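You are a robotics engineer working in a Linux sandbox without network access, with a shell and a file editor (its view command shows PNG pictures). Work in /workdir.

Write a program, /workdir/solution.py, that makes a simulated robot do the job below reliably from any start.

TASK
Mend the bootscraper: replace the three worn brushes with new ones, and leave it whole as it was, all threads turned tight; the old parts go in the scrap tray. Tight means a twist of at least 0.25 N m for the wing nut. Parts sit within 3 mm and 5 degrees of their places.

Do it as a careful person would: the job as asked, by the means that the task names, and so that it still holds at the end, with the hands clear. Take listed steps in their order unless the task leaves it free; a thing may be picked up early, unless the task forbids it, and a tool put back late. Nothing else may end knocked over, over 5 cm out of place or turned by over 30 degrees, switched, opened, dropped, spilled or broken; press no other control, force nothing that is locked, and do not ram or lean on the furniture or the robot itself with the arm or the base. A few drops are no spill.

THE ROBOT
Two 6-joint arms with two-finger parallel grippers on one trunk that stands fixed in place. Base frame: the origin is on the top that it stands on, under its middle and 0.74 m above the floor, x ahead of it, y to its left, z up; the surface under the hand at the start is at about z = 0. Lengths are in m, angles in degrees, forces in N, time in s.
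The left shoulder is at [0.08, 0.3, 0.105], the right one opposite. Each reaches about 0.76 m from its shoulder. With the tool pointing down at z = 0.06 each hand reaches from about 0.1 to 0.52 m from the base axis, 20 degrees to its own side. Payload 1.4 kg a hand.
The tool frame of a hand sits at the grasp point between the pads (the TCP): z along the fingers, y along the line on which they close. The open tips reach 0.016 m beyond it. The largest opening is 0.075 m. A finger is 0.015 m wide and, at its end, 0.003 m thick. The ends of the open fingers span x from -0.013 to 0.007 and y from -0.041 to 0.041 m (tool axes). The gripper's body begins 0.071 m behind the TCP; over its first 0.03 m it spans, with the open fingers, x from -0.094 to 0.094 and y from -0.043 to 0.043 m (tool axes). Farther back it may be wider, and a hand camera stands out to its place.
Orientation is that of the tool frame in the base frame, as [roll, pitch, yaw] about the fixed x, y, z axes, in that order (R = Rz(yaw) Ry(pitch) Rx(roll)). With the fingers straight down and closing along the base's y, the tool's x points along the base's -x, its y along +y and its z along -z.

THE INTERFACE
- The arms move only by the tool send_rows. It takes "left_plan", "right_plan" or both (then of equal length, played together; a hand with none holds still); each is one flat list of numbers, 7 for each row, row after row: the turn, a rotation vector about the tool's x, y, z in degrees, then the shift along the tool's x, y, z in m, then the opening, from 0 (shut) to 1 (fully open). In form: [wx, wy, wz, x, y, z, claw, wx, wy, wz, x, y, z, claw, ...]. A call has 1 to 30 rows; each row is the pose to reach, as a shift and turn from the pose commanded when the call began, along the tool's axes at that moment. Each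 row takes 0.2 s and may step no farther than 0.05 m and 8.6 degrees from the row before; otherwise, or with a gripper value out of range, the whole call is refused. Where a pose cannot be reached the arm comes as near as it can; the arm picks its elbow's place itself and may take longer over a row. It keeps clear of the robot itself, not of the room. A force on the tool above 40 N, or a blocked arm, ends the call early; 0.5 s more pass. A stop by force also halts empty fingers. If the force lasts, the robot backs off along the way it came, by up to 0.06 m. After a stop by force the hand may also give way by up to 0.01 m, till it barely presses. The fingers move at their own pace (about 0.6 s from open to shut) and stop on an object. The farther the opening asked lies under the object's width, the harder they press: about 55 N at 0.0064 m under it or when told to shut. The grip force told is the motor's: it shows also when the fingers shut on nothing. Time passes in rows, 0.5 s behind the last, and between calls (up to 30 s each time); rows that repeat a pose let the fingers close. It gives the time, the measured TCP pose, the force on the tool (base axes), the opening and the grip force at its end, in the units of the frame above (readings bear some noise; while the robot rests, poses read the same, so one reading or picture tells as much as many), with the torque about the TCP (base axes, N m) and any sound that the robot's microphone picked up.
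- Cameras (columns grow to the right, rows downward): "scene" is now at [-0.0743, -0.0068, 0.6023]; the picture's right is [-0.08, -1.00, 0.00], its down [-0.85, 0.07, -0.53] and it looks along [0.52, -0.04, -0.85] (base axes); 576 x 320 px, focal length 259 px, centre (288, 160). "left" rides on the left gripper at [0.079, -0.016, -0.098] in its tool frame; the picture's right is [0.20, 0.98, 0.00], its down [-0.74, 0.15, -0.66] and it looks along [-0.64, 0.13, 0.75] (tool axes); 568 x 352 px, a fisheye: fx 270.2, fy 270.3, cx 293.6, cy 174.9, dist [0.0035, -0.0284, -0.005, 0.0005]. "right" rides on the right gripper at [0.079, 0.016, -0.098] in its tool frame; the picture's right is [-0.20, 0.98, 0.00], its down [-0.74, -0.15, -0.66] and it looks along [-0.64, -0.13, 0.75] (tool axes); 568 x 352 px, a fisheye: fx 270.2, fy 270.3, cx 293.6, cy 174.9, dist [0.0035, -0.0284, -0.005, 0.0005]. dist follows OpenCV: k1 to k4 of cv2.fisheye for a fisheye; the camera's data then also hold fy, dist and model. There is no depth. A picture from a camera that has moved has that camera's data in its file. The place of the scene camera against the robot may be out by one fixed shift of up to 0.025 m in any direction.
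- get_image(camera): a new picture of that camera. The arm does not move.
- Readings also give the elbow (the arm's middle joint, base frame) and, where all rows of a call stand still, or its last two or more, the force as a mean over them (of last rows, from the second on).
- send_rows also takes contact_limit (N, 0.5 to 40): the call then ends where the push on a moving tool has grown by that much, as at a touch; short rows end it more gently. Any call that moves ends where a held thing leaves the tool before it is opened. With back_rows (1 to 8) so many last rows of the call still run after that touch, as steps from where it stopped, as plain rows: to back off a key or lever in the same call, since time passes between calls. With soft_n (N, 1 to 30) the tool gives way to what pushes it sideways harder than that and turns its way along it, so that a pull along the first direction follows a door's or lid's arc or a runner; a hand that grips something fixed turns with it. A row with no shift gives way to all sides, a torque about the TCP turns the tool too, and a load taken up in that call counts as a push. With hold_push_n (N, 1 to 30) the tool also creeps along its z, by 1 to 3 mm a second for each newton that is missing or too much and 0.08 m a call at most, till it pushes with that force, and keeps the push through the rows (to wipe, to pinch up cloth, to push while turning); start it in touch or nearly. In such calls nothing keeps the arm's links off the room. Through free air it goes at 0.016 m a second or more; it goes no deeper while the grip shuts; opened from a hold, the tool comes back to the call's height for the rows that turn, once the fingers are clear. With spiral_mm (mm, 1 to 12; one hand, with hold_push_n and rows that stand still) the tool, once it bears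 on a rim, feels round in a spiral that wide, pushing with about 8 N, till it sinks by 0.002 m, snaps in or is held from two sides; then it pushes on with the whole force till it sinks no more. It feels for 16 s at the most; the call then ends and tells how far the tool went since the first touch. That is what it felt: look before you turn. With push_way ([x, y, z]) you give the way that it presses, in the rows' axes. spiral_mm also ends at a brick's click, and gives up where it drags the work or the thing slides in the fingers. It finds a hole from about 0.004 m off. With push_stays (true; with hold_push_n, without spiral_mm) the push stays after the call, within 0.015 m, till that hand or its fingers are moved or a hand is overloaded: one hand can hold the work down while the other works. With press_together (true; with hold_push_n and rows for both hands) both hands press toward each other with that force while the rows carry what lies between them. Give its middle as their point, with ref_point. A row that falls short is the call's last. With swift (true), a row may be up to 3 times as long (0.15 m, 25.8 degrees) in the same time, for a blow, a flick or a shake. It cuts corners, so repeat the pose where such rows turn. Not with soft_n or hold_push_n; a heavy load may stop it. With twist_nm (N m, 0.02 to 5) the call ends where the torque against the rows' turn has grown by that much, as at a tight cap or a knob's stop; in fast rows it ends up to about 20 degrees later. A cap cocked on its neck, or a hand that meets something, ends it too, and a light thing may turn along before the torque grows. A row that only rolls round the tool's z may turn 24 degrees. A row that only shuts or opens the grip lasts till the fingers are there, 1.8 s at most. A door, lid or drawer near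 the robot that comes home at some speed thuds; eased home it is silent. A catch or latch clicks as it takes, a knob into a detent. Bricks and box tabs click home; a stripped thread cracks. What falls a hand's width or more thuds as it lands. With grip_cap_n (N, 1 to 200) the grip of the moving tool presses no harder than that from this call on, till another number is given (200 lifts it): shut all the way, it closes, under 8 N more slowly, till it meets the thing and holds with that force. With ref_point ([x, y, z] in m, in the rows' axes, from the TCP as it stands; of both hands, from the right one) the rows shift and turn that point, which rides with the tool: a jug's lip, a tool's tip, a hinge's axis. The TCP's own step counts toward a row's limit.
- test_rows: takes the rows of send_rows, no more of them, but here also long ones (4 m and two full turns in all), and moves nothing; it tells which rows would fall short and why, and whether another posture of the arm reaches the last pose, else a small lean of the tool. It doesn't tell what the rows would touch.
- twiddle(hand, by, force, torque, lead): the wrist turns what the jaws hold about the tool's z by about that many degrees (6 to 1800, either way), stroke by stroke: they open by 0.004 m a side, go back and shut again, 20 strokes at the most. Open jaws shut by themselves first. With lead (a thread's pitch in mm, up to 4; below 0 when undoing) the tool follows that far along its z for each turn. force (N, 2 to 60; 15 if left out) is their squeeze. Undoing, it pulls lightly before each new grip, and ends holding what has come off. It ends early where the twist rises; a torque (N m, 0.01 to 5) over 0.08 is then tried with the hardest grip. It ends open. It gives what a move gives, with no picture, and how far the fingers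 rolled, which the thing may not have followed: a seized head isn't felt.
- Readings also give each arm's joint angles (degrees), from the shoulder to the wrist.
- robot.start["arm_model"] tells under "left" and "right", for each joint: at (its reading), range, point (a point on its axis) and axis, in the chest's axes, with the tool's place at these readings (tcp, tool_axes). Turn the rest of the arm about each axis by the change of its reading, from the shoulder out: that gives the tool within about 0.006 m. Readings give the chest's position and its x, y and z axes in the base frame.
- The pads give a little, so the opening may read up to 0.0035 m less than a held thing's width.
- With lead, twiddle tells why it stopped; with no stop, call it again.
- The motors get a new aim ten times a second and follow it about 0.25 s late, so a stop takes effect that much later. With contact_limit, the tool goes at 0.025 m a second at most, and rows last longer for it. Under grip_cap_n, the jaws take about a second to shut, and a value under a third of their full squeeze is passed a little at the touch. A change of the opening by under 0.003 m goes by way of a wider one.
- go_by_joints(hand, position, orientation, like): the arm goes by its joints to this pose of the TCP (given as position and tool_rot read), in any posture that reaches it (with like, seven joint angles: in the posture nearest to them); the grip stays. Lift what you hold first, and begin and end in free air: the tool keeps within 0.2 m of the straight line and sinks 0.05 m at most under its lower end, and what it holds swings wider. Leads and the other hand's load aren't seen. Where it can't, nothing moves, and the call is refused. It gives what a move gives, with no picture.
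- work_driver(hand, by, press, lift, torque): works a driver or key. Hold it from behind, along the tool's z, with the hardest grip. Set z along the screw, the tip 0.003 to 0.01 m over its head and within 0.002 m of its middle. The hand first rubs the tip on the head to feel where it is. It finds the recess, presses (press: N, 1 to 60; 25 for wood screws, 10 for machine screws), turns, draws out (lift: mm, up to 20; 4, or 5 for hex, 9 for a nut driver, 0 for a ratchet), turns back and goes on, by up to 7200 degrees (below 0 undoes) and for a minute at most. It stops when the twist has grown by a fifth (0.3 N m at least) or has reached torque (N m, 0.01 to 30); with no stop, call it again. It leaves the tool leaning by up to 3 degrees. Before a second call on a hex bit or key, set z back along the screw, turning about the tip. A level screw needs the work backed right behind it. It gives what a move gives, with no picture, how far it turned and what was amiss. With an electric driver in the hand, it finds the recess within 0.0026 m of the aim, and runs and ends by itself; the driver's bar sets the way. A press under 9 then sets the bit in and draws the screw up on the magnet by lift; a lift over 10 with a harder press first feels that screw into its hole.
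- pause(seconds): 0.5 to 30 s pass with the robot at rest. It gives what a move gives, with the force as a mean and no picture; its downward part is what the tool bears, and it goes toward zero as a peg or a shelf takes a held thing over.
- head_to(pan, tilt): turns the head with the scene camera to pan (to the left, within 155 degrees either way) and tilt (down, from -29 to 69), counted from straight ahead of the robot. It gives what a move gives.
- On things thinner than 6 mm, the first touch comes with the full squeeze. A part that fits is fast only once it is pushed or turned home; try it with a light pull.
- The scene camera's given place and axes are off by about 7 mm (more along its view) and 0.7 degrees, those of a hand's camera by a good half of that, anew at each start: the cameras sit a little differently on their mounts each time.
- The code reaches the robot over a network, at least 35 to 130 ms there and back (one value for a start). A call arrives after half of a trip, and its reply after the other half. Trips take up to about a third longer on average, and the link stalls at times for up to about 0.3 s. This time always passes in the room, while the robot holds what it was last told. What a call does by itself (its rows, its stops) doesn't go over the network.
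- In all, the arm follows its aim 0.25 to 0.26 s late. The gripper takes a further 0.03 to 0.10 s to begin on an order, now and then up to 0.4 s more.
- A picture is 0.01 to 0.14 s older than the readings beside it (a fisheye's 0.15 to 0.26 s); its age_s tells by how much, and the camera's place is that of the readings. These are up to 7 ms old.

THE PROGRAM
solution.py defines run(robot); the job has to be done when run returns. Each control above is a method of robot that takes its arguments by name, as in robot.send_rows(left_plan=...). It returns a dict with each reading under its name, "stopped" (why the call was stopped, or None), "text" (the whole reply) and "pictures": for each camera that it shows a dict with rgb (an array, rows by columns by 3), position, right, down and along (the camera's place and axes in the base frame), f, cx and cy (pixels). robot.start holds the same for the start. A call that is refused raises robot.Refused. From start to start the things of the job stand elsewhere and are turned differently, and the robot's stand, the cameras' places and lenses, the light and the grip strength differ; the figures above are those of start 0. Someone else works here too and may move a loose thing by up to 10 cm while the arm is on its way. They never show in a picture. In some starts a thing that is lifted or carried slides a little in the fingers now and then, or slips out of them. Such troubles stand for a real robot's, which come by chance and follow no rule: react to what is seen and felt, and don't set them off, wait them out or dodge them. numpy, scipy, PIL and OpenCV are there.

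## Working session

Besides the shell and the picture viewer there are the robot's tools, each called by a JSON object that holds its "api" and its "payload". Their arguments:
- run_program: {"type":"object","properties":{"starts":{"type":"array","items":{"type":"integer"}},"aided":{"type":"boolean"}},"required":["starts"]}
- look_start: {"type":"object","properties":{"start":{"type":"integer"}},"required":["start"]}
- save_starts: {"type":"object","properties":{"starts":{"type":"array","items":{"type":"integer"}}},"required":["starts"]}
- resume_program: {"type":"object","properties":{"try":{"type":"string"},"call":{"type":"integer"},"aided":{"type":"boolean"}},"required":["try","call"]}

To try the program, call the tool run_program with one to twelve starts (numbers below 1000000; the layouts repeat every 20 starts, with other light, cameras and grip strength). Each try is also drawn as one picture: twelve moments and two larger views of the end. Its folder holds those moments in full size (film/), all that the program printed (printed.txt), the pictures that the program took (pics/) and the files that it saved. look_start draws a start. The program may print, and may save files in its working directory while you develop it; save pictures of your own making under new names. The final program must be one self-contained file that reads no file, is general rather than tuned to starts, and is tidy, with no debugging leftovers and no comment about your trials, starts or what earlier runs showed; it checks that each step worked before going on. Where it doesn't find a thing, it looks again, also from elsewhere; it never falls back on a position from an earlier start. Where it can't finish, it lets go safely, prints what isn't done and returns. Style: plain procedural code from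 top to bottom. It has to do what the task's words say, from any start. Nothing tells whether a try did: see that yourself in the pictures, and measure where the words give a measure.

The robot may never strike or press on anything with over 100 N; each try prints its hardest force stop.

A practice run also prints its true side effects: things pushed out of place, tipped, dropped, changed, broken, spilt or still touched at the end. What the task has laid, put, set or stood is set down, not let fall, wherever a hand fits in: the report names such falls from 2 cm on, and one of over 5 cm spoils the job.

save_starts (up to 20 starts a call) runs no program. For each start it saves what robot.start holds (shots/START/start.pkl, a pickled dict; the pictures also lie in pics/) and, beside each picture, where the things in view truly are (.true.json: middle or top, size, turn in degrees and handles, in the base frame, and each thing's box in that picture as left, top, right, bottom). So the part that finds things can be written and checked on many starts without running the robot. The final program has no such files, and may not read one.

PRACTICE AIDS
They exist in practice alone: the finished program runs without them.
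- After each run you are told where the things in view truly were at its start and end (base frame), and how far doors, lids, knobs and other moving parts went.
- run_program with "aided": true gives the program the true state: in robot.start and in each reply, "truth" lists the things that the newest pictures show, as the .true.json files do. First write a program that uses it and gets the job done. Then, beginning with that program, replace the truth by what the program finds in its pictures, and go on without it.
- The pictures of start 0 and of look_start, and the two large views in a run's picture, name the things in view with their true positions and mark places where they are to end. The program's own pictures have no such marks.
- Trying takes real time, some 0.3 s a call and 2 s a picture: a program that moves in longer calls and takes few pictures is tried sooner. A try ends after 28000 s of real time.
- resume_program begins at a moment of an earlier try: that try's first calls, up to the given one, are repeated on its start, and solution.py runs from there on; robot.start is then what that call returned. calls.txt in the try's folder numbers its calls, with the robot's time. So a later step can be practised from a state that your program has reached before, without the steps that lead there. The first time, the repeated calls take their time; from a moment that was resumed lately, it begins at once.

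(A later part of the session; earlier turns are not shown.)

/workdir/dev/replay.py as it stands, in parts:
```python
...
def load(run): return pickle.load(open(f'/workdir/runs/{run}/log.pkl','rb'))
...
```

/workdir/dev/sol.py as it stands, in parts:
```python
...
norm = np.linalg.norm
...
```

{"api": "run_program", "payload": {"starts": [160,161,162,163,164,165,166,167,168,169,170,171], "aided": false}}

```text
start 160: the program ran to its end; ended at 1081 s after 659 calls; force stops 0; side effects: none; picture: runs/023_start160/film.png
truly, at the start (base frame, m): green sole brush middle [0.144, 0.125, 0.019], turned -178.0 degrees; green sole brush middle [0.315, 0.211, 0.019], turned -88.0 degrees; green sole brush middle [0.505, 0.229, 0.019], turned 151.0 degrees; black side brush middle [0.385, -0.022, 0.054], turned 90.0 degrees; black side brush middle [0.385, -0.193, 0.054], turned -90.0 degrees; wing nut middle [0.385, -0.006, 0.097], turned -90.0 degrees; wing nut middle [0.385, -0.209, 0.097], turned -90.0 degrees; worn brush middle [0.323, -0.108, 0.027], turned -90.0 degrees; worn brush middle [0.385, -0.108, 0.027], turned -90.0 degrees; worn brush middle [0.447, -0.108, 0.027], turned -90.0 degrees; scrap top [0.395, -0.408, 0.004], turned -90.0 degrees; scrap tray middle [0.395, -0.408, 0.018], turned -90.0 degrees; bootscraper base middle [0.385, -0.108, 0.05], turned -90.0 degrees; leaflet middle [0.639, -0.107, 0.133], turned -90.0 degrees
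truly, at the end (base frame, m): green sole brush middle [0.447, -0.107, 0.027], turned 90.0 degrees; green sole brush middle [0.385, -0.107, 0.027], turned -90.0 degrees; green sole brush middle [0.323, -0.108, 0.027], turned 90.0 degrees; black side brush middle [0.384, -0.022, 0.054], turned 90.0 degrees; black side brush middle [0.384, -0.194, 0.054], turned -90.0 degrees; wing nut middle [0.385, -0.006, 0.097], turned -153.0 degrees; wing nut middle [0.385, -0.21, 0.097], turned -175.0 degrees; worn brush middle [0.396, -0.47, 0.023], turned -180.0 degrees; worn brush middle [0.393, -0.407, 0.023], turned -180.0 degrees; worn brush middle [0.395, -0.345, 0.023], turned -180.0 degrees; scrap top [0.395, -0.412, 0.004], turned -90.0 degrees; scrap tray middle [0.395, -0.412, 0.018], turned -90.0 degrees; bootscraper base middle [0.385, -0.108, 0.05], turned -90.0 degrees
Done: the new brushes are in, both wing nuts are tight, and the worn brushes are in the tray.

start 161: the program ran to its end; ended at 1053 s after 707 calls; force stops 0; side effects: none; picture: runs/023_start161/film.png
truly, at the start (base frame, m): green sole brush middle [0.21, 0.168, 0.019], turned 160.0 degrees; green sole brush middle [0.374, 0.199, 0.019], turned -98.0 degrees; green sole brush middle [0.578, 0.259, 0.019], turned -163.0 degrees; black side brush middle [0.385, -0.022, 0.054], turned 90.0 degrees; black side brush middle [0.385, -0.193, 0.054], turned -90.0 degrees; wing nut middle [0.385, -0.006, 0.097], turned -90.0 degrees; wing nut middle [0.385, -0.209, 0.097], turned -90.0 degrees; worn brush middle [0.323, -0.108, 0.027], turned -90.0 degrees; worn brush middle [0.385, -0.108, 0.027], turned -90.0 degrees; worn brush middle [0.447, -0.108, 0.027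], turned -90.0 degrees; scrap top [0.395, -0.408, 0.004], turned -90.0 degrees; scrap tray middle [0.395, -0.408, 0.018], turned -90.0 degrees; bootscraper base middle [0.385, -0.108, 0.05], turned -90.0 degrees; leaflet middle [0.639, -0.126, 0.133], turned -88.0 degrees
truly, at the end (base frame, m): green sole brush middle [0.447, -0.107, 0.027], turned -90.0 degrees; green sole brush middle [0.385, -0.107, 0.027], turned 90.0 degrees; green sole brush middle [0.323, -0.108, 0.027], turned 90.0 degrees; black side brush middle [0.385, -0.022, 0.054], turned 90.0 degrees; black side brush middle [0.385, -0.193, 0.054], turned -90.0 degrees; wing nut middle [0.385, -0.006, 0.097], turned -160.0 degrees; wing nut middle [0.385, -0.21, 0.097], turned 178.0 degrees; worn brush middle [0.395, -0.467, 0.023], turned -179.0 degrees; worn brush middle [0.394, -0.405, 0.023], turned 180.0 degrees; worn brush middle [0.398, -0.344, 0.023], turned -180.0 degrees; scrap top [0.395, -0.408, 0.004], turned -90.0 degrees; scrap tray middle [0.395, -0.408, 0.018], turned -90.0 degrees; bootscraper base middle [0.385, -0.108, 0.05], turned -90.0 degrees
Trying again: the new brush 1 was not at its place
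Trying again: the new brush 1 was not at its place
Done: the new brushes are in, both wing nuts are tight, and the worn brushes are in the tray.

start 162: the program ran to its end; ended at 1011 s after 662 calls; force stops 0; side effects: none; picture: runs/023_start162/film.png
truly, at the start (base frame, m): green sole brush middle [0.251, 0.257, 0.019], turned -167.0 degrees; green sole brush middle [0.418, 0.327, 0.019], turned -93.0 degrees; green sole brush middle [0.485, 0.283, 0.019], turned -89.0 degrees; black side brush middle [0.385, 0.078, 0.054], turned 90.0 degrees; black side brush middle [0.385, -0.093, 0.054], turned -90.0 degrees; wing nut middle [0.385, 0.094, 0.097], turned -90.0 degrees; wing nut middle [0.385, -0.109, 0.097], turned -90.0 degrees; worn brush middle [0.323, -0.008, 0.027], turned -90.0 degrees; worn brush middle [0.385, -0.008, 0.027], turned -90.0 degrees; worn brush middle [0.447, -0.008, 0.027], turned -90.0 degrees; scrap top [0.395, -0.308, 0.004], turned -90.0 degrees; scrap tray middle [0.395, -0.308, 0.018], turned -90.0 degrees; bootscraper base middle [0.385, -0.008, 0.05], turned -90.0 degrees; leaflet middle [0.631, -0.003, 0.133], turned -93.0 degrees
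truly, at the end (base frame, m): green sole brush middle [0.447, -0.007, 0.027], turned 90.0 degrees; green sole brush middle [0.385, -0.008, 0.027], turned 90.0 degrees; green sole brush middle [0.323, -0.008, 0.027], turned -90.0 degrees; black side brush middle [0.384, 0.079, 0.054], turned 90.0 degrees; black side brush middle [0.385, -0.093, 0.054], turned -90.0 degrees; wing nut middle [0.385, 0.094, 0.097], turned -47.0 degrees; wing nut middle [0.385, -0.11, 0.097], turned -163.0 degrees; worn brush middle [0.393, -0.368, 0.023], turned 180.0 degrees; worn brush middle [0.395, -0.307, 0.023], turned 180.0 degrees; worn brush middle [0.398, -0.245, 0.023], turned 180.0 degrees; scrap top [0.395, -0.307, 0.004], turned -90.0 degrees; scrap tray middle [0.395, -0.307, 0.018], turned -90.0 degrees; table tennis ball middle [0.115, -0.788, 0.028], turned 90.0 degrees; drinks bottle middle [0.38, -0.798, 0.077], turned -90.0 degrees; kit caddy middle [0.28, -0.842, 0.023], turned -90.0 degrees; table tennis ball middle [0.115, -0.858, 0.028], turned 90.0 degrees
Done: the new brushes are in, both wing nuts are tight, and the worn brushes are in the tray.

start 163: the program ran to its end; ended at 1032 s after 674 calls; force stops 0; side effects: none; picture: runs/023_start163/film.png
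truly, at the start (base frame, m): green sole brush middle [0.134, 0.447, 0.019], turned 106.0 degrees; green sole brush middle [0.359, 0.46, 0.019], turned -93.0 degrees; green sole brush middle [0.516, 0.563, 0.019], turned 129.0 degrees; black side brush middle [0.385, 0.278, 0.054], turned 90.0 degrees; black side brush middle [0.385, 0.107, 0.054], turned -90.0 degrees; wing nut middle [0.385, 0.294, 0.097], turned -90.0 degrees; wing nut middle [0.385, 0.091, 0.097], turned -90.0 degrees; worn brush middle [0.323, 0.192, 0.027], turned -90.0 degrees; worn brush middle [0.385, 0.192, 0.027], turned -90.0 degrees; worn brush middle [0.447, 0.192, 0.027], turned -90.0 degrees; scrap top [0.395, -0.108, 0.004], turned -90.0 degrees; bootscraper base middle [0.385, 0.192, 0.05], turned -90.0 degrees; scrap tray middle [0.395, -0.108, 0.018], turned -90.0 degrees; leaflet middle [0.639, 0.189, 0.133], turned -92.0 degrees; drinks bottle middle [0.38, -0.598, 0.077], turned -90.0 degrees; kit caddy middle [0.28, -0.642, 0.023], turned -90.0 degrees
truly, at the end (base frame, m): green sole brush middle [0.447, 0.192, 0.027], turned -90.0 degrees; green sole brush middle [0.385, 0.192, 0.027], turned -90.0 degrees; green sole brush middle [0.322, 0.193, 0.027], turned -90.0 degrees; black side brush middle [0.385, 0.279, 0.054], turned 90.0 degrees; black side brush middle [0.385, 0.107, 0.054], turned -90.0 degrees; wing nut middle [0.385, 0.295, 0.097], turned -13.0 degrees; wing nut middle [0.385, 0.091, 0.097], turned -48.0 degrees; worn brush middle [0.394, -0.172, 0.023], turned -180.0 degrees; worn brush middle [0.393, -0.106, 0.023], turned 0.0 degrees; worn brush middle [0.4, -0.048, 0.023], turned 180.0 degrees; scrap top [0.395, -0.109, 0.004], turned -90.0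 degrees; scrap tray middle [0.395, -0.109, 0.018], turned -90.0 degrees; table tennis ball middle [0.115, -0.588, 0.028], turned 90.0 degrees; bootscraper base middle [0.385, 0.193, 0.05], turned -90.0 degrees; drinks bottle middle [0.38, -0.598, 0.077], turned -90.0 degrees; kit caddy middle [0.28, -0.642, 0.023], turned -90.0 degrees
Trying again: the new brush 3 was not at its place
Trying again: the new brush 3 did not go down into its place
Done: the new brushes are in, both wing nuts are tight, and the worn brushes are in the tray.

start 164: the program ran to its end; ended at 1204 s after 777 calls; force stops 0; side effects: none; picture: runs/023_start164/film.png
truly, at the start (base frame, m): green sole brush middle [0.244, 0.413, 0.019], turned 123.0 degrees; green sole brush middle [0.405, 0.352, 0.019], turned -87.0 degrees; green sole brush middle [0.552, 0.445, 0.019], turned 90.0 degrees; black side brush middle [0.385, 0.178, 0.054], turned 90.0 degrees; black side brush middle [0.385, 0.007, 0.054], turned -90.0 degrees; wing nut middle [0.385, 0.194, 0.097], turned -90.0 degrees; wing nut middle [0.385, -0.009, 0.097], turned -90.0 degrees; worn brush middle [0.323, 0.092, 0.027], turned -90.0 degrees; worn brush middle [0.385, 0.092, 0.027], turned -90.0 degrees; worn brush middle [0.447, 0.092, 0.027], turned -90.0 degrees; scrap top [0.395, -0.208, 0.004], turned -90.0 degrees; scrap tray middle [0.395, -0.208, 0.018], turned -90.0 degrees; bootscraper base middle [0.385, 0.092, 0.05], turned -90.0 degrees; leaflet middle [0.628, 0.105, 0.133], turned -92.0 degrees; drinks bottle middle [0.38, -0.698, 0.077], turned -90.0 degrees
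truly, at the end (base frame, m): green sole brush middle [0.447, 0.092, 0.027], turned 90.0 degrees; green sole brush middle [0.386, 0.093, 0.027], turned -90.0 degrees; green sole brush middle [0.324, 0.093, 0.027], turned 90.0 degrees; black side brush middle [0.385, 0.178, 0.054], turned 90.0 degrees; black side brush middle [0.386, 0.006, 0.054], turned -90.0 degrees; wing nut middle [0.385, 0.195, 0.097], turned -30.0 degrees; wing nut middle [0.385, -0.009, 0.097], turned -154.0 degrees; worn brush middle [0.392, -0.265, 0.023], turned -180.0 degrees; worn brush middle [0.404, -0.202, 0.023], turned 179.0 degrees; worn brush middle [0.392, -0.143, 0.023], turned -180.0 degrees; scrap top [0.395, -0.207, 0.004], turned -90.0 degrees; scrap tray middle [0.395, -0.207, 0.018], turned -90.0 degrees; table tennis ball middle [0.115, -0.688, 0.028], turned 90.0 degrees; drinks bottle middle [0.38, -0.698, 0.077], turned -90.0 degrees; bootscraper base middle [0.385, 0.093, 0.05], turned -90.0 degrees; kit caddy middle [0.28, -0.742, 0.023], turned -90.0 degrees
Trying again: the worn brush 2 slipped out of the fingers
Trying again: the worn brush 3 slipped out of the fingers
Trying again: the fingers did not get down beside the new brush 1
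Trying again: the new brush 2 has shifted in the fingers
Done: the new brushes are in, both wing nuts are tight, and the worn brushes are in the tray.

start 165: the program ran to its end; ended at 1133 s after 787 calls; force stops 0; side effects: none; picture: runs/023_start165/film.png
truly, at the start (base frame, m): green sole brush middle [0.157, 0.119, 0.019], turned -67.0 degrees; green sole brush middle [0.284, 0.233, 0.019], turned -85.0 degrees; green sole brush middle [0.467, 0.264, 0.019], turned -173.0 degrees; black side brush middle [0.335, 0.028, 0.054], turned 90.0 degrees; black side brush middle [0.335, -0.143, 0.054], turned -90.0 degrees; wing nut middle [0.335, 0.044, 0.097], turned -90.0 degrees; wing nut middle [0.335, -0.159, 0.097], turned -90.0 degrees; worn brush middle [0.273, -0.058, 0.027], turned -90.0 degrees; worn brush middle [0.335, -0.058, 0.027], turned -90.0 degrees; worn brush middle [0.397, -0.058, 0.027], turned -90.0 degrees; scrap top [0.345, -0.358, 0.004], turned -90.0 degrees; scrap tray middle [0.345, -0.358, 0.018], turned -90.0 degrees; bootscraper base middle [0.335, -0.058, 0.05], turned -90.0 degrees; leaflet middle [0.584, -0.049, 0.133], turned -93.0 degrees
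truly, at the end (base frame, m): green sole brush middle [0.397, -0.057, 0.027], turned -90.0 degrees; green sole brush middle [0.335, -0.057, 0.027], turned -90.0 degrees; green sole brush middle [0.273, -0.057, 0.027], turned 90.0 degrees; black side brush middle [0.335, 0.028, 0.054], turned 90.0 degrees; black side brush middle [0.335, -0.143, 0.054], turned -90.0 degrees; wing nut middle [0.335, 0.045, 0.097], turned -57.0 degrees; wing nut middle [0.335, -0.159, 0.097], turned -165.0 degrees; worn brush middle [0.346, -0.416, 0.023], turned -180.0 degrees; worn brush middle [0.345, -0.355, 0.023], turned -180.0 degrees; worn brush middle [0.347, -0.294, 0.023], turned -180.0 degrees; scrap top [0.345, -0.358, 0.004], turned -90.0 degrees; scrap tray middle [0.345, -0.358, 0.018], turned -90.0 degrees; bootscraper base middle [0.335, -0.057, 0.05], turned -90.0 degrees; drinks bottle middle [0.33, -0.848, 0.077], turned -90.0 degrees; table tennis ball middle [0.065, -0.838, 0.028], turned 90.0 degrees
Trying again: the left wing nut was not at its place
Trying again: the left wing nut was not at its place
Trying again: the left wing nut was not at its place
Done: the new brushes are in, both wing nuts are tight, and the worn brushes are in the tray.

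start 166: the program ran to its end; ended at 1059 s after 685 calls; force stops 0; side effects: none; picture: runs/023_start166/film.png
truly, at the start (base frame, m): green sole brush middle [0.377, 0.13, 0.019], turned 6.0 degrees; green sole brush middle [0.267, 0.269, 0.019], turned -177.0 degrees; green sole brush middle [0.479, 0.266, 0.019], turned -40.0 degrees; black side brush middle [0.385, -0.022, 0.054], turned 90.0 degrees; black side brush middle [0.385, -0.193, 0.054], turned -90.0 degrees; wing nut middle [0.385, -0.006, 0.097], turned -90.0 degrees; wing nut middle [0.385, -0.209, 0.097], turned -90.0 degrees; worn brush middle [0.323, -0.108, 0.027], turned -90.0 degrees; worn brush middle [0.385, -0.108, 0.027], turned -90.0 degrees; worn brush middle [0.447, -0.108, 0.027], turned -90.0 degrees; scrap top [0.395, -0.408, 0.004], turned -90.0 degrees; scrap tray middle [0.395, -0.408, 0.018], turned -90.0 degrees; bootscraper base middle [0.385, -0.108, 0.05], turned -90.0 degrees; leaflet middle [0.633, -0.169, 0.133], turned -91.0 degrees
truly, at the end (base frame, m): green sole brush middle [0.385, -0.108, 0.027], turned 90.0 degrees; green sole brush middle [0.447, -0.107, 0.027], turned 90.0 degrees; green sole brush middle [0.323, -0.107, 0.027], turned -90.0 degrees; black side brush middle [0.386, -0.022, 0.054], turned 90.0 degrees; black side brush middle [0.384, -0.193, 0.054], turned -90.0 degrees; wing nut middle [0.385, -0.006, 0.097], turned -155.0 degrees; wing nut middle [0.385, -0.21, 0.097], turned 178.0 degrees; worn brush middle [0.397, -0.469, 0.023], turned -180.0 degrees; worn brush middle [0.396, -0.406, 0.023], turned -180.0 degrees; worn brush middle [0.395, -0.346, 0.023], turned -180.0 degrees; scrap top [0.395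, -0.41, 0.004], turned -90.0 degrees; scrap tray middle [0.395, -0.41, 0.018], turned -90.0 degrees; bootscraper base middle [0.385, -0.108, 0.05], turned -90.0 degrees
Trying again: the new brush 1 was not at its place
Done: the new brushes are in, both wing nuts are tight, and the worn brushes are in the tray.

start 167: the program ran to its end; ended at 952 s after 651 calls; force stops 0; side effects: none; picture: runs/023_start167/film.png
truly, at the start (base frame, m): green sole brush middle [0.239, 0.203, 0.019], turned 104.0 degrees; green sole brush middle [0.358, 0.253, 0.019], turned -91.0 degrees; green sole brush middle [0.466, 0.332, 0.019], turned 92.0 degrees; black side brush middle [0.335, 0.028, 0.054], turned 90.0 degrees; black side brush middle [0.335, -0.143, 0.054], turned -90.0 degrees; wing nut middle [0.335, 0.044, 0.097], turned -90.0 degrees; wing nut middle [0.335, -0.159, 0.097], turned -90.0 degrees; worn brush middle [0.273, -0.058, 0.027], turned -90.0 degrees; worn brush middle [0.335, -0.058, 0.027], turned -90.0 degrees; worn brush middle [0.397, -0.058, 0.027], turned -90.0 degrees; scrap top [0.345, -0.358, 0.004], turned -90.0 degrees; scrap tray middle [0.345, -0.358, 0.018], turned -90.0 degrees; bootscraper base middle [0.335, -0.058, 0.05], turned -90.0 degrees; leaflet middle [0.59, -0.045, 0.133], turned -92.0 degrees
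truly, at the end (base frame, m): green sole brush middle [0.397, -0.057, 0.027], turned 90.0 degrees; green sole brush middle [0.334, -0.058, 0.027], turned -90.0 degrees; green sole brush middle [0.273, -0.058, 0.027], turned 90.0 degrees; black side brush middle [0.335, 0.028, 0.054], turned 90.0 degrees; black side brush middle [0.335, -0.144, 0.054], turned -90.0 degrees; wing nut middle [0.335, 0.045, 0.097], turned -57.0 degrees; wing nut middle [0.335, -0.159, 0.097], turned -166.0 degrees; worn brush middle [0.344, -0.415, 0.023], turned -180.0 degrees; worn brush middle [0.345, -0.355, 0.023], turned -180.0 degrees; worn brush middle [0.347, -0.293, 0.023], turned -180.0 degrees; scrap top [0.345, -0.358, 0.004], turned -90.0 degrees; scrap tray middle [0.345, -0.358, 0.018], turned -90.0 degrees; bootscraper base middle [0.335, -0.057, 0.05], turned -90.0 degrees; drinks bottle middle [0.33, -0.848, 0.077], turned -90.0 degrees; table tennis ball middle [0.065, -0.838, 0.028], turned 90.0 degrees
Done: the new brushes are in, both wing nuts are tight, and the worn brushes are in the tray.

start 168: the program ran to its end; ended at 1029 s after 679 calls; force stops 0; side effects: none; picture: runs/023_start168/film.png
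truly, at the start (base frame, m): green sole brush middle [0.164, 0.496, 0.019], turned 64.0 degrees; green sole brush middle [0.327, 0.456, 0.019], turned -101.0 degrees; green sole brush middle [0.452, 0.489, 0.019], turned -85.0 degrees; black side brush middle [0.385, 0.278, 0.054], turned 90.0 degrees; black side brush middle [0.385, 0.107, 0.054], turned -90.0 degrees; wing nut middle [0.385, 0.294, 0.097], turned -90.0 degrees; wing nut middle [0.385, 0.091, 0.097], turned -90.0 degrees; worn brush middle [0.323, 0.192, 0.027], turned -90.0 degrees; worn brush middle [0.385, 0.192, 0.027], turned -90.0 degrees; worn brush middle [0.447, 0.192, 0.027], turned -90.0 degrees; scrap top [0.395, -0.108, 0.004], turned -90.0 degrees; bootscraper base middle [0.385, 0.192, 0.05], turned -90.0 degrees; scrap tray middle [0.395, -0.108, 0.018], turned -90.0 degrees; leaflet middle [0.627, 0.269, 0.133], turned -91.0 degrees; drinks bottle middle [0.38, -0.598, 0.077], turned -90.0 degrees; kit caddy middle [0.28, -0.642, 0.023], turned -90.0 degrees
truly, at the end (base frame, m): green sole brush middle [0.447, 0.192, 0.027], turned -90.0 degrees; green sole brush middle [0.385, 0.192, 0.027], turned 90.0 degrees; green sole brush middle [0.323, 0.192, 0.027], turned 90.0 degrees; black side brush middle [0.385, 0.279, 0.054], turned 90.0 degrees; black side brush middle [0.385, 0.107, 0.054], turned -90.0 degrees; wing nut middle [0.385, 0.295, 0.097], turned -14.0 degrees; wing nut middle [0.385, 0.091, 0.097], turned -52.0 degrees; worn brush middle [0.395, -0.169, 0.023], turned -178.0 degrees; worn brush middle [0.395, -0.112, 0.023], turned 1.0 degrees; worn brush middle [0.396, -0.047, 0.023], turned 0.0 degrees; scrap top [0.395, -0.108, 0.004], turned -90.0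 degrees; scrap tray middle [0.395, -0.108, 0.018], turned -90.0 degrees; table tennis ball middle [0.115, -0.588, 0.028], turned 90.0 degrees; bootscraper base middle [0.385, 0.193, 0.05], turned -90.0 degrees; drinks bottle middle [0.38, -0.598, 0.077], turned -90.0 degrees; kit caddy middle [0.28, -0.642, 0.023], turned -90.0 degrees
Trying again: the tray was not at its place
Done: the new brushes are in, both wing nuts are tight, and the worn brushes are in the tray.

start 169: the program ran to its end; ended at 997 s after 646 calls; force stops 0; side effects: none; picture: runs/023_start169/film.png
truly, at the start (base frame, m): green sole brush middle [0.247, 0.24, 0.019], turned -34.0 degrees; green sole brush middle [0.392, 0.241, 0.019], turned -85.0 degrees; green sole brush middle [0.539, 0.33, 0.019], turned -97.0 degrees; black side brush middle [0.385, 0.078, 0.054], turned 90.0 degrees; black side brush middle [0.385, -0.093, 0.054], turned -90.0 degrees; wing nut middle [0.385, 0.094, 0.097], turned -90.0 degrees; wing nut middle [0.385, -0.109, 0.097], turned -90.0 degrees; worn brush middle [0.323, -0.008, 0.027], turned -90.0 degrees; worn brush middle [0.385, -0.008, 0.027], turned -90.0 degrees; worn brush middle [0.447, -0.008, 0.027], turned -90.0 degrees; scrap top [0.395, -0.308, 0.004], turned -90.0 degrees; scrap tray middle [0.395, -0.308, 0.018], turned -90.0 degrees; bootscraper base middle [0.385, -0.008, 0.05], turned -90.0 degrees; leaflet middle [0.646, -0.028, 0.133], turned -91.0 degrees
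truly, at the end (base frame, m): green sole brush middle [0.447, -0.008, 0.027], turned -90.0 degrees; green sole brush middle [0.385, -0.008, 0.027], turned -90.0 degrees; green sole brush middle [0.323, -0.007, 0.027], turned -90.0 degrees; black side brush middle [0.384, 0.079, 0.054], turned 90.0 degrees; black side brush middle [0.385, -0.094, 0.054], turned -90.0 degrees; wing nut middle [0.385, 0.094, 0.097], turned -47.0 degrees; wing nut middle [0.385, -0.11, 0.097], turned -165.0 degrees; worn brush middle [0.395, -0.367, 0.023], turned -180.0 degrees; worn brush middle [0.395, -0.307, 0.023], turned 180.0 degrees; worn brush middle [0.405, -0.244, 0.023], turned -180.0 degrees; scrap top [0.395, -0.308, 0.004], turned -90.0 degrees; scrap tray middle [0.395, -0.308, 0.018], turned -90.0 degrees; table tennis ball middle [0.115, -0.788, 0.028], turned 90.0 degrees; drinks bottle middle [0.38, -0.798, 0.077], turned -90.0 degrees; kit caddy middle [0.28, -0.842, 0.023], turned -90.0 degrees; table tennis ball middle [0.115, -0.858, 0.028], turned 90.0 degrees
Done: the new brushes are in, both wing nuts are tight, and the worn brushes are in the tray.

start 170: the program ran to its end; ended at 1078 s after 680 calls; force stops 0; side effects: none; picture: runs/023_start170/film.png
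truly, at the start (base frame, m): green sole brush middle [0.325, 0.164, 0.019], turned -93.0 degrees; green sole brush middle [0.429, 0.221, 0.019], turned -76.0 degrees; green sole brush middle [0.144, 0.126, 0.019], turned 106.0 degrees; black side brush middle [0.385, -0.022, 0.054], turned 90.0 degrees; black side brush middle [0.385, -0.193, 0.054], turned -90.0 degrees; wing nut middle [0.385, -0.006, 0.097], turned -90.0 degrees; wing nut middle [0.385, -0.209, 0.097], turned -90.0 degrees; worn brush middle [0.323, -0.108, 0.027], turned -90.0 degrees; worn brush middle [0.385, -0.108, 0.027], turned -90.0 degrees; worn brush middle [0.447, -0.108, 0.027], turned -90.0 degrees; scrap top [0.395, -0.408, 0.004], turned -90.0 degrees; scrap tray middle [0.395, -0.408, 0.018], turned -90.0 degrees; bootscraper base middle [0.385, -0.108, 0.05], turned -90.0 degrees; leaflet middle [0.632, -0.072, 0.133], turned -93.0 degrees
truly, at the end (base frame, m): green sole brush middle [0.385, -0.107, 0.027], turned -90.0 degrees; green sole brush middle [0.323, -0.108, 0.027], turned -90.0 degrees; green sole brush middle [0.447, -0.107, 0.027], turned 90.0 degrees; black side brush middle [0.385, -0.022, 0.054], turned 90.0 degrees; black side brush middle [0.385, -0.193, 0.054], turned -89.0 degrees; wing nut middle [0.385, -0.006, 0.097], turned -152.0 degrees; wing nut middle [0.385, -0.21, 0.097], turned -179.0 degrees; worn brush middle [0.395, -0.47, 0.023], turned -180.0 degrees; worn brush middle [0.394, -0.406, 0.023], turned -180.0 degrees; worn brush middle [0.395, -0.344, 0.023], turned -180.0 degrees; scrap top [0.394, -0.41, 0.004], turned -90.0 degrees; scrap tray middle [0.394, -0.41, 0.018], turned -90.0 degrees; bootscraper base middle [0.385, -0.108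, 0.05], turned -90.0 degrees
Done: the new brushes are in, both wing nuts are tight, and the worn brushes are in the tray.

start 171: the program ran to its end; ended at 1082 s after 728 calls; force stops 0; side effects: none; picture: runs/023_start171/film.png
truly, at the start (base frame, m): green sole brush middle [0.342, 0.247, 0.019], turned -86.0 degrees; green sole brush middle [0.434, 0.274, 0.019], turned 109.0 degrees; green sole brush middle [0.229, 0.257, 0.019], turned 78.0 degrees; black side brush middle [0.385, 0.078, 0.054], turned 90.0 degrees; black side brush middle [0.385, -0.093, 0.054], turned -90.0 degrees; wing nut middle [0.385, 0.094, 0.097], turned -90.0 degrees; wing nut middle [0.385, -0.109, 0.097], turned -90.0 degrees; worn brush middle [0.323, -0.008, 0.027], turned -90.0 degrees; worn brush middle [0.385, -0.008, 0.027], turned -90.0 degrees; worn brush middle [0.447, -0.008, 0.027], turned -90.0 degrees; scrap top [0.395, -0.308, 0.004], turned -90.0 degrees; scrap tray middle [0.395, -0.308, 0.018], turned -90.0 degrees; bootscraper base middle [0.385, -0.008, 0.05], turned -90.0 degrees; leaflet middle [0.629, 0.047, 0.133], turned -86.0 degrees
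truly, at the end (base frame, m): green sole brush middle [0.385, -0.007, 0.027], turned -90.0 degrees; green sole brush middle [0.323, -0.007, 0.027], turned 90.0 degrees; green sole brush middle [0.447, -0.007, 0.027], turned 90.0 degrees; black side brush middle [0.385, 0.078, 0.054], turned 90.0 degrees; black side brush middle [0.385, -0.093, 0.054], turned -90.0 degrees; wing nut middle [0.385, 0.095, 0.097], turned -49.0 degrees; wing nut middle [0.385, -0.109, 0.097], turned -168.0 degrees; worn brush middle [0.394, -0.366, 0.023], turned -180.0 degrees; worn brush middle [0.393, -0.305, 0.023], turned 180.0 degrees; worn brush middle [0.398, -0.244, 0.023], turned 180.0 degrees; scrap top [0.395, -0.308, 0.004], turned -90.0 degrees; scrap tray middle [0.395, -0.308, 0.018], turned -90.0 degrees; table tennis ball middle [0.115, -0.788, 0.028], turned 90.0 degrees; drinks bottle middle [0.38, -0.798, 0.077], turned -90.0 degrees; kit caddy middle [0.28, -0.842, 0.023], turned -90.0 degrees
Trying again: the left wing nut was not at its place
Trying again: the left wing nut was not at its place
Trying again: the left wing nut was not at its place
Done: the new brushes are in, both wing nuts are tight, and the worn brushes are in the tray.
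```

```bash
cd /workdir; cmp solution.py dev/fin.py && echo "solution.py is the final build"; ls runs/023_start164; for s in 160 164; do wc -l runs/023_start$s/calls.txt; done; sed -n 1,5p runs/023_start164/calls.txt | cut -c1-300; tail -30 runs/023_start164/calls.txt | cut -c1-260
```

```text
solution.py is the final build
calls.txt
film
film.png
pics
printed.txt
solution.py
659 runs/023_start160/calls.txt
777 runs/023_start164/calls.txt
1 1.5 s head_to
2 1.6 s get_image
3 2.8 s send_rows
4 5.0 s send_rows
5 6.3 s send_rows
748 1155.0 s send_rows
749 1158.2 s send_rows
750 1159.3 s pause
751 1159.5 s get_image
752 1160.5 s send_rows
753 1161.8 s send_rows
754 1164.8 s send_rows
755 1166.1 s send_rows
756 1169.2 s send_rows
757 1170.5 s send_rows
758 1173.6 s send_rows
759 1174.8 s send_rows
760 1178.0 s send_rows
761 1179.3 s send_rows
762 1184.4 s send_rows
763 1185.9 s send_rows
764 1186.8 s send_rows
765 1188.0 s send_rows
766 1188.9 s send_rows
767 1190.0 s pause
768 1190.2 s get_image
769 1191.4 s send_rows
770 1192.6 s send_rows
771 1194.9 s send_rows
772 1196.4 s send_rows
773 1197.3 s send_rows
774 1198.5 s send_rows
775 1199.6 s send_rows
776 1200.5 s go_by_joints
777 1204.3 s send_rows
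```

View /workdir/runs/023_start164/film.png

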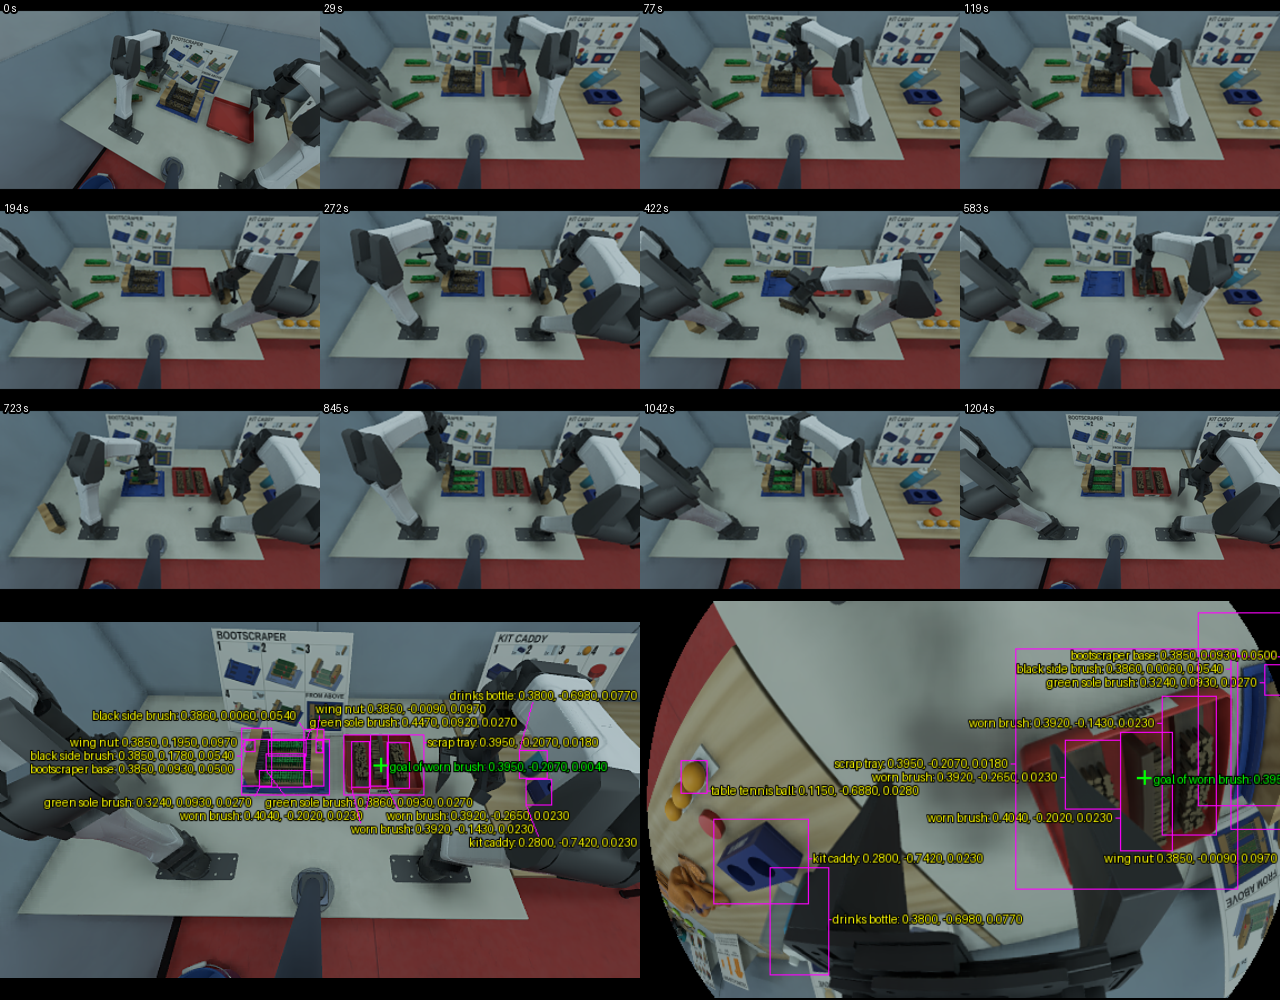

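```bash
cd /workdir; grep -n "def tighten" -A32 dev/h_job.py | grep "#D" | cut -c1-220; grep -hi "twist" runs/02[12]_start*/log.txt | cut -c1-150 | head -60; ls runs/023_start164/film; python3 - <<'E'
from PIL import Image
import glob
f=sorted(glob.glob('/workdir/runs/023_start164/film/*'))
for x in f: print(x, Image.open(x).size) if x.endswith(('png','jpg')) else None
E
```

```text
91-        note_truth(name)  #D
95-            log("  TWIST", twist, "h %.1f" % (1000 * height))  #D
96-            note_truth(name)  #D
t736 c473 r [380.   -4.6 110.6] yaw -47.1 z [ 6.5 -7.8] lag [ 0.5 -1.1  0.4 -0.7 -0.4 -0.8] F [-7.2 -4.8  0.1] Mz 0.09 gap 15.8 55.6 {'swift': True, '
t747 c480 r [379.5  -3.5 111.1] yaw -47.0 z [ 6.8 -8. ] lag [ 0.6 -1.1  0.  -0.5 -0.1 -0.8] F [1.7 2.1 3.2] Mz 0.11 gap 15.8 55.2 {'swift': True, 'twi
t756 c484 r [379.6  -3.2 110.5] yaw -47.2 z [ 6.5 -8.1] lag [ 0.6 -0.6 -0.7  0.1 -0.2 -0.6] F [1.9 3.4 3.6] Mz 0.02 gap 15.8 55.9 {'swift': True, 'twi
t765 c488 r [379.4  -3.8 110.1] yaw -47.2 z [ 6.7 -8.2] lag [ 0.7 -0.8 -0.4 -0.   0.  -0.5] F [-7.7 -5.   0.7] Mz 0.08 gap 15.8 54.9 {'swift': True, '
t776 c495 r [379.8  -4.1 109.7] yaw -47.3 z [ 6.6 -8.1] lag [ 0.6 -1.  -0.2 -0.1 -0.1 -0.6] F [1.3 0.7 3.2] Mz 0.11 gap 15.8 55.5 {'swift': True, 'twi
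t785 c499 r [380.1  -4.7 108.7] yaw -47.0 z [ 6.5 -8.4] lag [ 0.5 -0.6 -0.7  0.3  0.1 -0.8] F [-6.5 -4.5 -0.6] Mz 0.08 gap 15.8 54.6 {'swift': True, '
t794 c503 r [380.9  -4.7 108.9] yaw -47.2 z [ 6.7 -8.3] lag [ 0.5 -0.8 -0.6  0.1  0.1 -0.7] F [2.7 2.8 2.9] Mz 0.1 gap 15.8 55.1 {'swift': True, 'twis
t805 c510 r [379.9  -3.7 106.1] yaw -47.0 z [ 6.4 -7.9] lag [ 0.5 -0.8 -0.2 -0.3 -0.4 -0.9] F [-0.6  0.7  1.2] Mz 0.08 gap 15.8 55.4 {'swift': True, '
t813 c514 r [380.3  -4.2 106.9] yaw -47.1 z [ 6.6 -8.2] lag [ 0.5 -0.7 -0.6  0.  -0.1 -0.8] F [2.1 2.5 3.6] Mz 0.12 gap 15.8 55.2 {'swift': True, 'twi
t822 c518 r [379.8  -3.8 106.6] yaw -47.2 z [ 6.5 -7.8] lag [ 0.5 -1.1 -0.1 -0.3 -0.4 -0.8] F [1.3 3.3 5.1] Mz 0.07 gap 15.8 55.0 {'swift': True, 'twi
t833 c525 r [379.5  -3.3 102.4] yaw -47.4 z [ 5.9 -7.9] lag [ 0.4 -0.5 -0.2 -0.3 -0.7 -0.5] F [-1.2  0.2 -0.5] Mz 0.05 gap 15.8 55.3 {'swift': True, '
t842 c529 r [379.   -3.6 105.2] yaw -47.2 z [ 6.4 -7.9] lag [ 0.6 -0.9 -0.4 -0.  -0.4 -0.7] F [-4.6 -3.8 -0.8] Mz 0.1 gap 15.8 54.3 {'swift': True, 't
t854 c533 r [378.4  -5.5 106.2] yaw 7.0 z [10.4  0.8] lag [  1.4  -2.    1.3  -9.2  -4.4 -54.3] F [2.  0.9 1.1] Mz -0.12 gap 14.8 54.9 {'swift': False
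  TWIST 0.56 h 0.3
t944 c602 r [ 380.1 -206.6  113.8] yaw -74.0 z [ 2.7 -9.9] lag [ 0.6 -1.2  0.2 -0.5 -0.3 -0.5] F [-1.9  0.2  1.6] Mz 0.11 gap 15.8 55.0 {'swift': True
t955 c609 r [ 380.3 -207.4  111.9] yaw -73.8 z [  2.4 -10.2] lag [ 0.5 -0.7 -0.1 -0.4 -0.  -0.7] F [-3.2  0.7 -0.3] Mz 0.1 gap 15.8 55.1 {'swift': Tru
t964 c613 r [ 380.5 -208.3  111.8] yaw -73.6 z [  2.8 -10.6] lag [ 0.6 -0.9 -0.  -0.5  0.4 -0.8] F [0.3 0.8 2.9] Mz 0.11 gap 15.8 55.1 {'swift': True,
t973 c617 r [ 380.1 -207.4  111.7] yaw -74.0 z [  2.7 -10.3] lag [ 0.7 -1.  -0.  -0.4  0.2 -0.4] F [-4.8 -0.5  0.4] Mz 0.07 gap 15.8 54.7 {'swift': Tr
t984 c624 r [ 379.9 -207.3  109.9] yaw -73.6 z [  2.5 -10.3] lag [ 0.6 -0.8  0.  -0.4  0.1 -0.8] F [-4.3  0.3 -0.5] Mz 0.05 gap 15.8 55.2 {'swift': Tr
t992 c628 r [ 379.9 -207.8  109.6] yaw -73.6 z [  2.7 -10.6] lag [ 0.7 -0.9  0.1 -0.4  0.5 -0.7] F [-4.2 -0.1 -1.1] Mz 0.11 gap 15.8 54.9 {'swift': Tr
t1001 c632 r [ 380.1 -208.5  108.6] yaw -73.7 z [  2.7 -10.7] lag [ 0.7 -0.9  0.1 -0.5  0.6 -0.6] F [-2.4  0.5  0.5] Mz 0.07 gap 15.8 54.7 {'swift': T
t1012 c639 r [ 379.6 -206.8  108.5] yaw -73.7 z [  2.6 -10.3] lag [ 0.7 -0.9  0.1 -0.4  0.1 -0.6] F [-1.   0.   0.8] Mz 0.09 gap 15.8 54.8 {'swift': T
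t1021 c643 r [ 380.1 -208.3  108.3] yaw -73.9 z [  2.6 -10.3] lag [ 0.5 -1.   0.1 -0.5  0.1 -0.7] F [-2.6  0.1  2.1] Mz 0.06 gap 15.8 54.8 {'swift': T
t1030 c647 r [ 380.5 -209.1  107.1] yaw -73.7 z [  2.9 -10.7] lag [ 0.6 -1.   0.2 -0.7  0.6 -0.8] F [-2.7  0.9  0.6] Mz 0.07 gap 15.8 54.7 {'swift': T
t1041 c654 r [ 380.  -206.3  106.8] yaw -73.5 z [  2.6 -10. ] lag [ 0.7 -0.8 -0.  -0.4 -0.2 -0.9] F [-2.3  0.9  0.6] Mz 0.08 gap 15.8 54.9 {'swift': T
t1050 c658 r [ 380.4 -208.2  106.2] yaw -73.4 z [  2.6 -10.4] lag [ 0.5 -0.8 -0.1 -0.4  0.2 -1.1] F [-2.5  1.7  1.3] Mz 0.11 gap 15.5 55.0 {'swift': T
t1061 c662 r [ 377.5 -208.6  105.8] yaw -14.1 z [10.  -2.8] lag [  1.7  -1.8   1.2  -9.7  -5.5 -59.5] F [ 0.5  1.  -0.9] Mz -0.08 gap 14.8 55.5 {'swif
  TWIST 0.48 h 0.3
t696 c472 l [383.3 298.6 111.7] yaw -90.1 z [ -0.4 -10.2] lag [-0.4 -0.8  0.3 -0.8  0.3  0.8] F [-0.8  0.2  0.2] Mz 0.1 gap 15.7 53.2 {'swift': True, 
t706 c479 l [382.8 298.2 110.9] yaw -90.3 z [ -0.2 -10.2] lag [-0.5 -1.   0.6 -1.   0.3  0.6] F [-4.9  0.2 -0.8] Mz 0.06 gap 15.7 52.5 {'swift': True,
t715 c483 l [382.6 297.4 111.1] yaw -90.5 z [ -0.4 -10.5] lag [-0.5 -1.   0.3 -0.7  0.   0.4] F [-6.3  0.  -0.7] Mz 0.06 gap 15.7 53.4 {'swift': True,
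t723 c487 l [382.7 297.4 110.3] yaw -90.5 z [ -0.4 -10.2] lag [-0.3 -1.   0.4 -0.8  0.3  0.6] F [-5.5  0.9 -0.2] Mz 0.03 gap 15.7 53.3 {'swift': True,
t734 c494 l [383.  298.7 110.3] yaw -90.1 z [-0.3 -9.9] lag [-0.5 -0.9  0.2 -0.7  0.6  0.8] F [-1.1  1.1 -0.5] Mz 0.11 gap 15.7 53.1 {'swift': True, '
t742 c498 l [382.9 297.9 109.2] yaw -90.1 z [ -0.3 -10.1] lag [-0.4 -0.9  0.2 -0.8  0.4  0.9] F [-5.1  0.6  0.8] Mz 0.1 gap 15.7 52.5 {'swift': True, 
t750 c502 l [382.9 297.2 108.9] yaw -90.4 z [ -0.4 -10.2] lag [-0.3 -0.9  0.2 -0.6  0.3  0.7] F [-3.2  0.8  1.7] Mz 0.09 gap 15.7 52.6 {'swift': True,
t761 c509 l [382.8 299.  107.2] yaw -90.3 z [ -0.2 -10.2] lag [-0.7 -1.   0.6 -1.   0.3  0.4] F [-1.8  1.1  0.8] Mz 0.05 gap 15.7 53.3 {'swift': True,
t769 c513 l [382.4 297.2 107.8] yaw -90.3 z [ -0.2 -10.2] lag [-0.3 -1.1  0.4 -0.8  0.3  0.8] F [-5.9  0.9 -0.1] Mz -0.04 gap 15.7 52.7 {'swift': True
t778 c517 l [382.5 298.  106.7] yaw -90.2 z [ -0.3 -10. ] lag [-0.4 -1.   0.4 -0.8  0.5  0.8] F [-1.4  1.7  1.1] Mz 0.07 gap 15.7 52.8 {'swift': True,
t788 c524 l [382.8 298.1 103.9] yaw -90.0 z [ -0.6 -10. ] lag [-0.5 -0.6  0.4 -0.9  0.4  0.9] F [-5.   0.2 -0.6] Mz 0.03 gap 15.7 53.1 {'swift': True,
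t797 c528 l [382.7 297.6 105.8] yaw -90.2 z [ -0.3 -10.2] lag [-0.4 -0.9  0.2 -0.7  0.3  0.8] F [-5.   1.1 -0.7] Mz 0.09 gap 15.7 53.0 {'swift': True,
t808 c532 l [379.6 297.9 106.6] yaw -31.1 z [ 8.8 -5.3] lag [-1.8 -1.8  1.1 -9.4  5.7 58.9] F [ 0.4  0.3 -0.9] Mz -0.04 gap 14.6 52.7 {'swift': False,
  TWIST 0.5 h 0.3
t896 c606 l [384.9  94.7 110.5] yaw -122.2 z [-5.7 -8.4] lag [-0.5 -1.1  0.6 -1.1  0.3  0.7] F [2.2 0.7 1.7] Mz 0.07 gap 15.7 53.1 {'swift': True, 'tw
t907 c613 l [383.9  93.6 110.1] yaw -122.4 z [-6.  -9.1] lag [-0.6 -1.1  0.5 -1.2 -0.5  0.5] F [0.3 0.3 1.3] Mz 0.1 gap 15.7 52.8 {'swift': True, 'twi
t916 c617 l [383.3  93.5 111.2] yaw -122.3 z [-5.9 -9. ] lag [-0.5 -1.1  0.2 -0.8 -0.3  0.7] F [-4.   4.5 -0.5] Mz 0.11 gap 15.7 52.9 {'swift': True, 
t924 c621 l [384.2  94.3 111.1] yaw -122.3 z [-5.8 -9. ] lag [-0.6 -1.1  0.  -0.7 -0.2  0.5] F [-0.6  0.4  1.6] Mz 0.08 gap 15.7 53.2 {'swift': True, 
t934 c628 l [384.   94.1 108.5] yaw -122.1 z [-6.  -8.9] lag [-0.6 -0.9  0.2 -0.9 -0.2  0.7] F [-1.6  1.8 -0.6] Mz 0.08 gap 15.7 53.3 {'swift': True, 
t943 c632 l [384.5  93.7 110.3] yaw -122.1 z [-5.7 -9. ] lag [-0.6 -1.  -0.1 -0.7 -0.2  0.7] F [-0.8  0.1  2.4] Mz 0.09 gap 15.7 53.3 {'swift': True, 
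t951 c636 l [384.5  93.8 109.5] yaw -122.2 z [-5.8 -9. ] lag [-0.7 -1.1 -0.1 -0.7 -0.2  0.6] F [ 1.9 -0.3  2.6] Mz 0.11 gap 15.7 52.5 {'swift': True, 
t962 c643 l [384.1  93.8 105.1] yaw -122.1 z [-5.9 -8.8] lag [-0.5 -0.9  0.6 -1.2 -0.1  0.8] F [0.4 1.6 0.9] Mz 0.06 gap 15.7 52.4 {'swift': True, 'tw
t970 c647 l [383.6  93.9 108.3] yaw -122.4 z [-5.7 -8.9] lag [-0.5 -1.3  0.2 -0.8 -0.1  0.5] F [-4.3  5.   0. ] Mz 0.07 gap 15.7 53.2 {'swift': True, 
t979 c651 l [383.9  93.9 107.6] yaw -122.2 z [-5.8 -8.8] lag [-0.6 -1.  -0.1 -0.5 -0.1  0.7] F [-1.6  1.5  0.9] Mz 0.03 gap 15.7 53.1 {'swift': True, 
t989 c658 l [384.5  94.7 106.4] yaw -122.3 z [-5.9 -8.6] lag [-0.6 -0.8 -0.3 -0.4  0.1  0.5] F [-1.3  1.5  0.6] Mz 0.08 gap 15.7 53.1 {'swift': True, 
t998 c662 l [384.3  94.4 105.5] yaw -122.2 z [-5.7 -8.8] lag [-0.6 -1.1  0.2 -0.9 -0.   0.7] F [-0.1  2.5  1.1] Mz 0.08 gap 15.7 52.8 {'swift': True, 
t1009 c666 l [381.9  95.8 106.5] yaw -62.2 z [ 4.7 -9.5] lag [ -1.7  -2.    1.4 -10.    5.4  60.1] F [-0.6  1.3 -1.1] Mz -0.07 gap 14.6 52.6 {'swift':
  TWIST 0.47 h 0.3
t647 c444 l [383.5 197.7 111.8] yaw -108.0 z [-3.6 -9.1] lag [-0.4 -0.9  0.3 -0.2  0.6  0.6] F [-7.   1.8  0.7] Mz 0.04 gap 15.9 53.4 {'swift': True, 
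t658 c451 l [383.5 198.3 111.4] yaw -107.9 z [-3.4 -9.1] lag [-0.3 -0.9  0.3 -0.4  0.6  0.6] F [-5.6  2.3 -0.4] Mz 0.1 gap 15.9 53.3 {'swift': True, '
t666 c455 l [383.9 199.6 111.7] yaw -107.7 z [-3.  -9.1] lag [-0.5 -1.2  0.5 -0.7  0.8  0.7] F [-2.1  1.6  0.1] Mz 0.08 gap 15.9 53.4 {'swift': True, 
t674 c459 l [383.4 198.8 111.1] yaw -107.7 z [-3.2 -9.1] lag [-0.4 -1.1  0.4 -0.5  0.8  0.9] F [-2.9  1.7 -0.1] Mz 0.11 gap 15.9 53.2 {'swift': True, 
00_0s.png
01_29s.png
02_77s.png
03_119s.png
04_194s.png
05_272s.png
06_422s.png
07_583s.png
08_723s.png
09_845s.png
10_1042s.png
11_1204s.png
/workdir/runs/023_start164/film/00_0s.png (640, 400)
/workdir/runs/023_start164/film/01_29s.png (640, 400)
/workdir/runs/023_start164/film/02_77s.png (640, 400)
/workdir/runs/023_start164/film/03_119s.png (640, 400)
/workdir/runs/023_start164/film/04_194s.png (640, 400)
/workdir/runs/023_start164/film/05_272s.png (640, 400)
/workdir/runs/023_start164/film/06_422s.png (640, 400)
/workdir/runs/023_start164/film/07_583s.png (640, 400)
/workdir/runs/023_start164/film/08_723s.png (640, 400)
/workdir/runs/023_start164/film/09_845s.png (640, 400)
/workdir/runs/023_start164/film/10_1042s.png (640, 400)
/workdir/runs/023_start164/film/11_1204s.png (640, 400)
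```

```bash
cd /workdir; ls runs/023_start164/pics | head -12; ls runs/023_start164/pics | wc -l; ls dev/*.png 2>/dev/null | head -30
```

```text
000_left.json
000_left.png
000_right.json
000_right.png
000_scene.json
000_scene.png
002_scene.json
002_scene.png
008_left.json
008_left.png
015_right.json
015_right.png
206
```

```bash
cd /workdir; grep -h "TWIST" runs/02[12]_start*/log.txt | awk '{print $2}' | sort -n | awk '{a[NR]=$1} END{print NR, "readings: min", a[1], "median", a[int(NR/2)], "max", a[NR]}'; python3 - <<'E'
from PIL import Image
import glob, json, numpy as np
# pick hand pictures that look most towards the leaflet
best=[]
for j in glob.glob('/workdir/runs/023_start16[047]/pics/*_[lr]*.json'):
    d=json.load(open(j))
    if 'along' not in d: continue
    p=np.array(d['position']); a=np.array(d['along'])
    y={'160':-0.107,'164':0.105,'167':-0.045}[j.split('start')[1][:3]]
    x={'160':0.639,'164':0.628,'167':0.59}[j.split('start')[1][:3]]
    v=np.array([x,y,0.133])-p
    best.append((float(a@v/np.linalg.norm(v)),j))
best.sort(reverse=True); print(best[:3])
a=Image.open(best[0][1].replace('.json','.png')).rotate(180).resize((1136,704),Image.LANCZOS)
b=Image.open('/workdir/runs/023_start164/film/01_29s.png').crop((200,0,400,140)).resize((1000,700),Image.LANCZOS)
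m=Image.new('RGB',(2136,704)); m.paste(a,(0,0)); m.paste(b,(1136,0)); m.save('/workdir/dev/leaflet_view.png')
E
```

```text
75 readings: min 0.27 median 0.5 max 0.72
[(0.9596324848488164, '/workdir/runs/023_start164/pics/704_right.json'), (0.9421357341603156, '/workdir/runs/023_start160/pics/466_right.json'), (0.9393923565198126, '/workdir/runs/023_start160/pics/469_right.json')]
```

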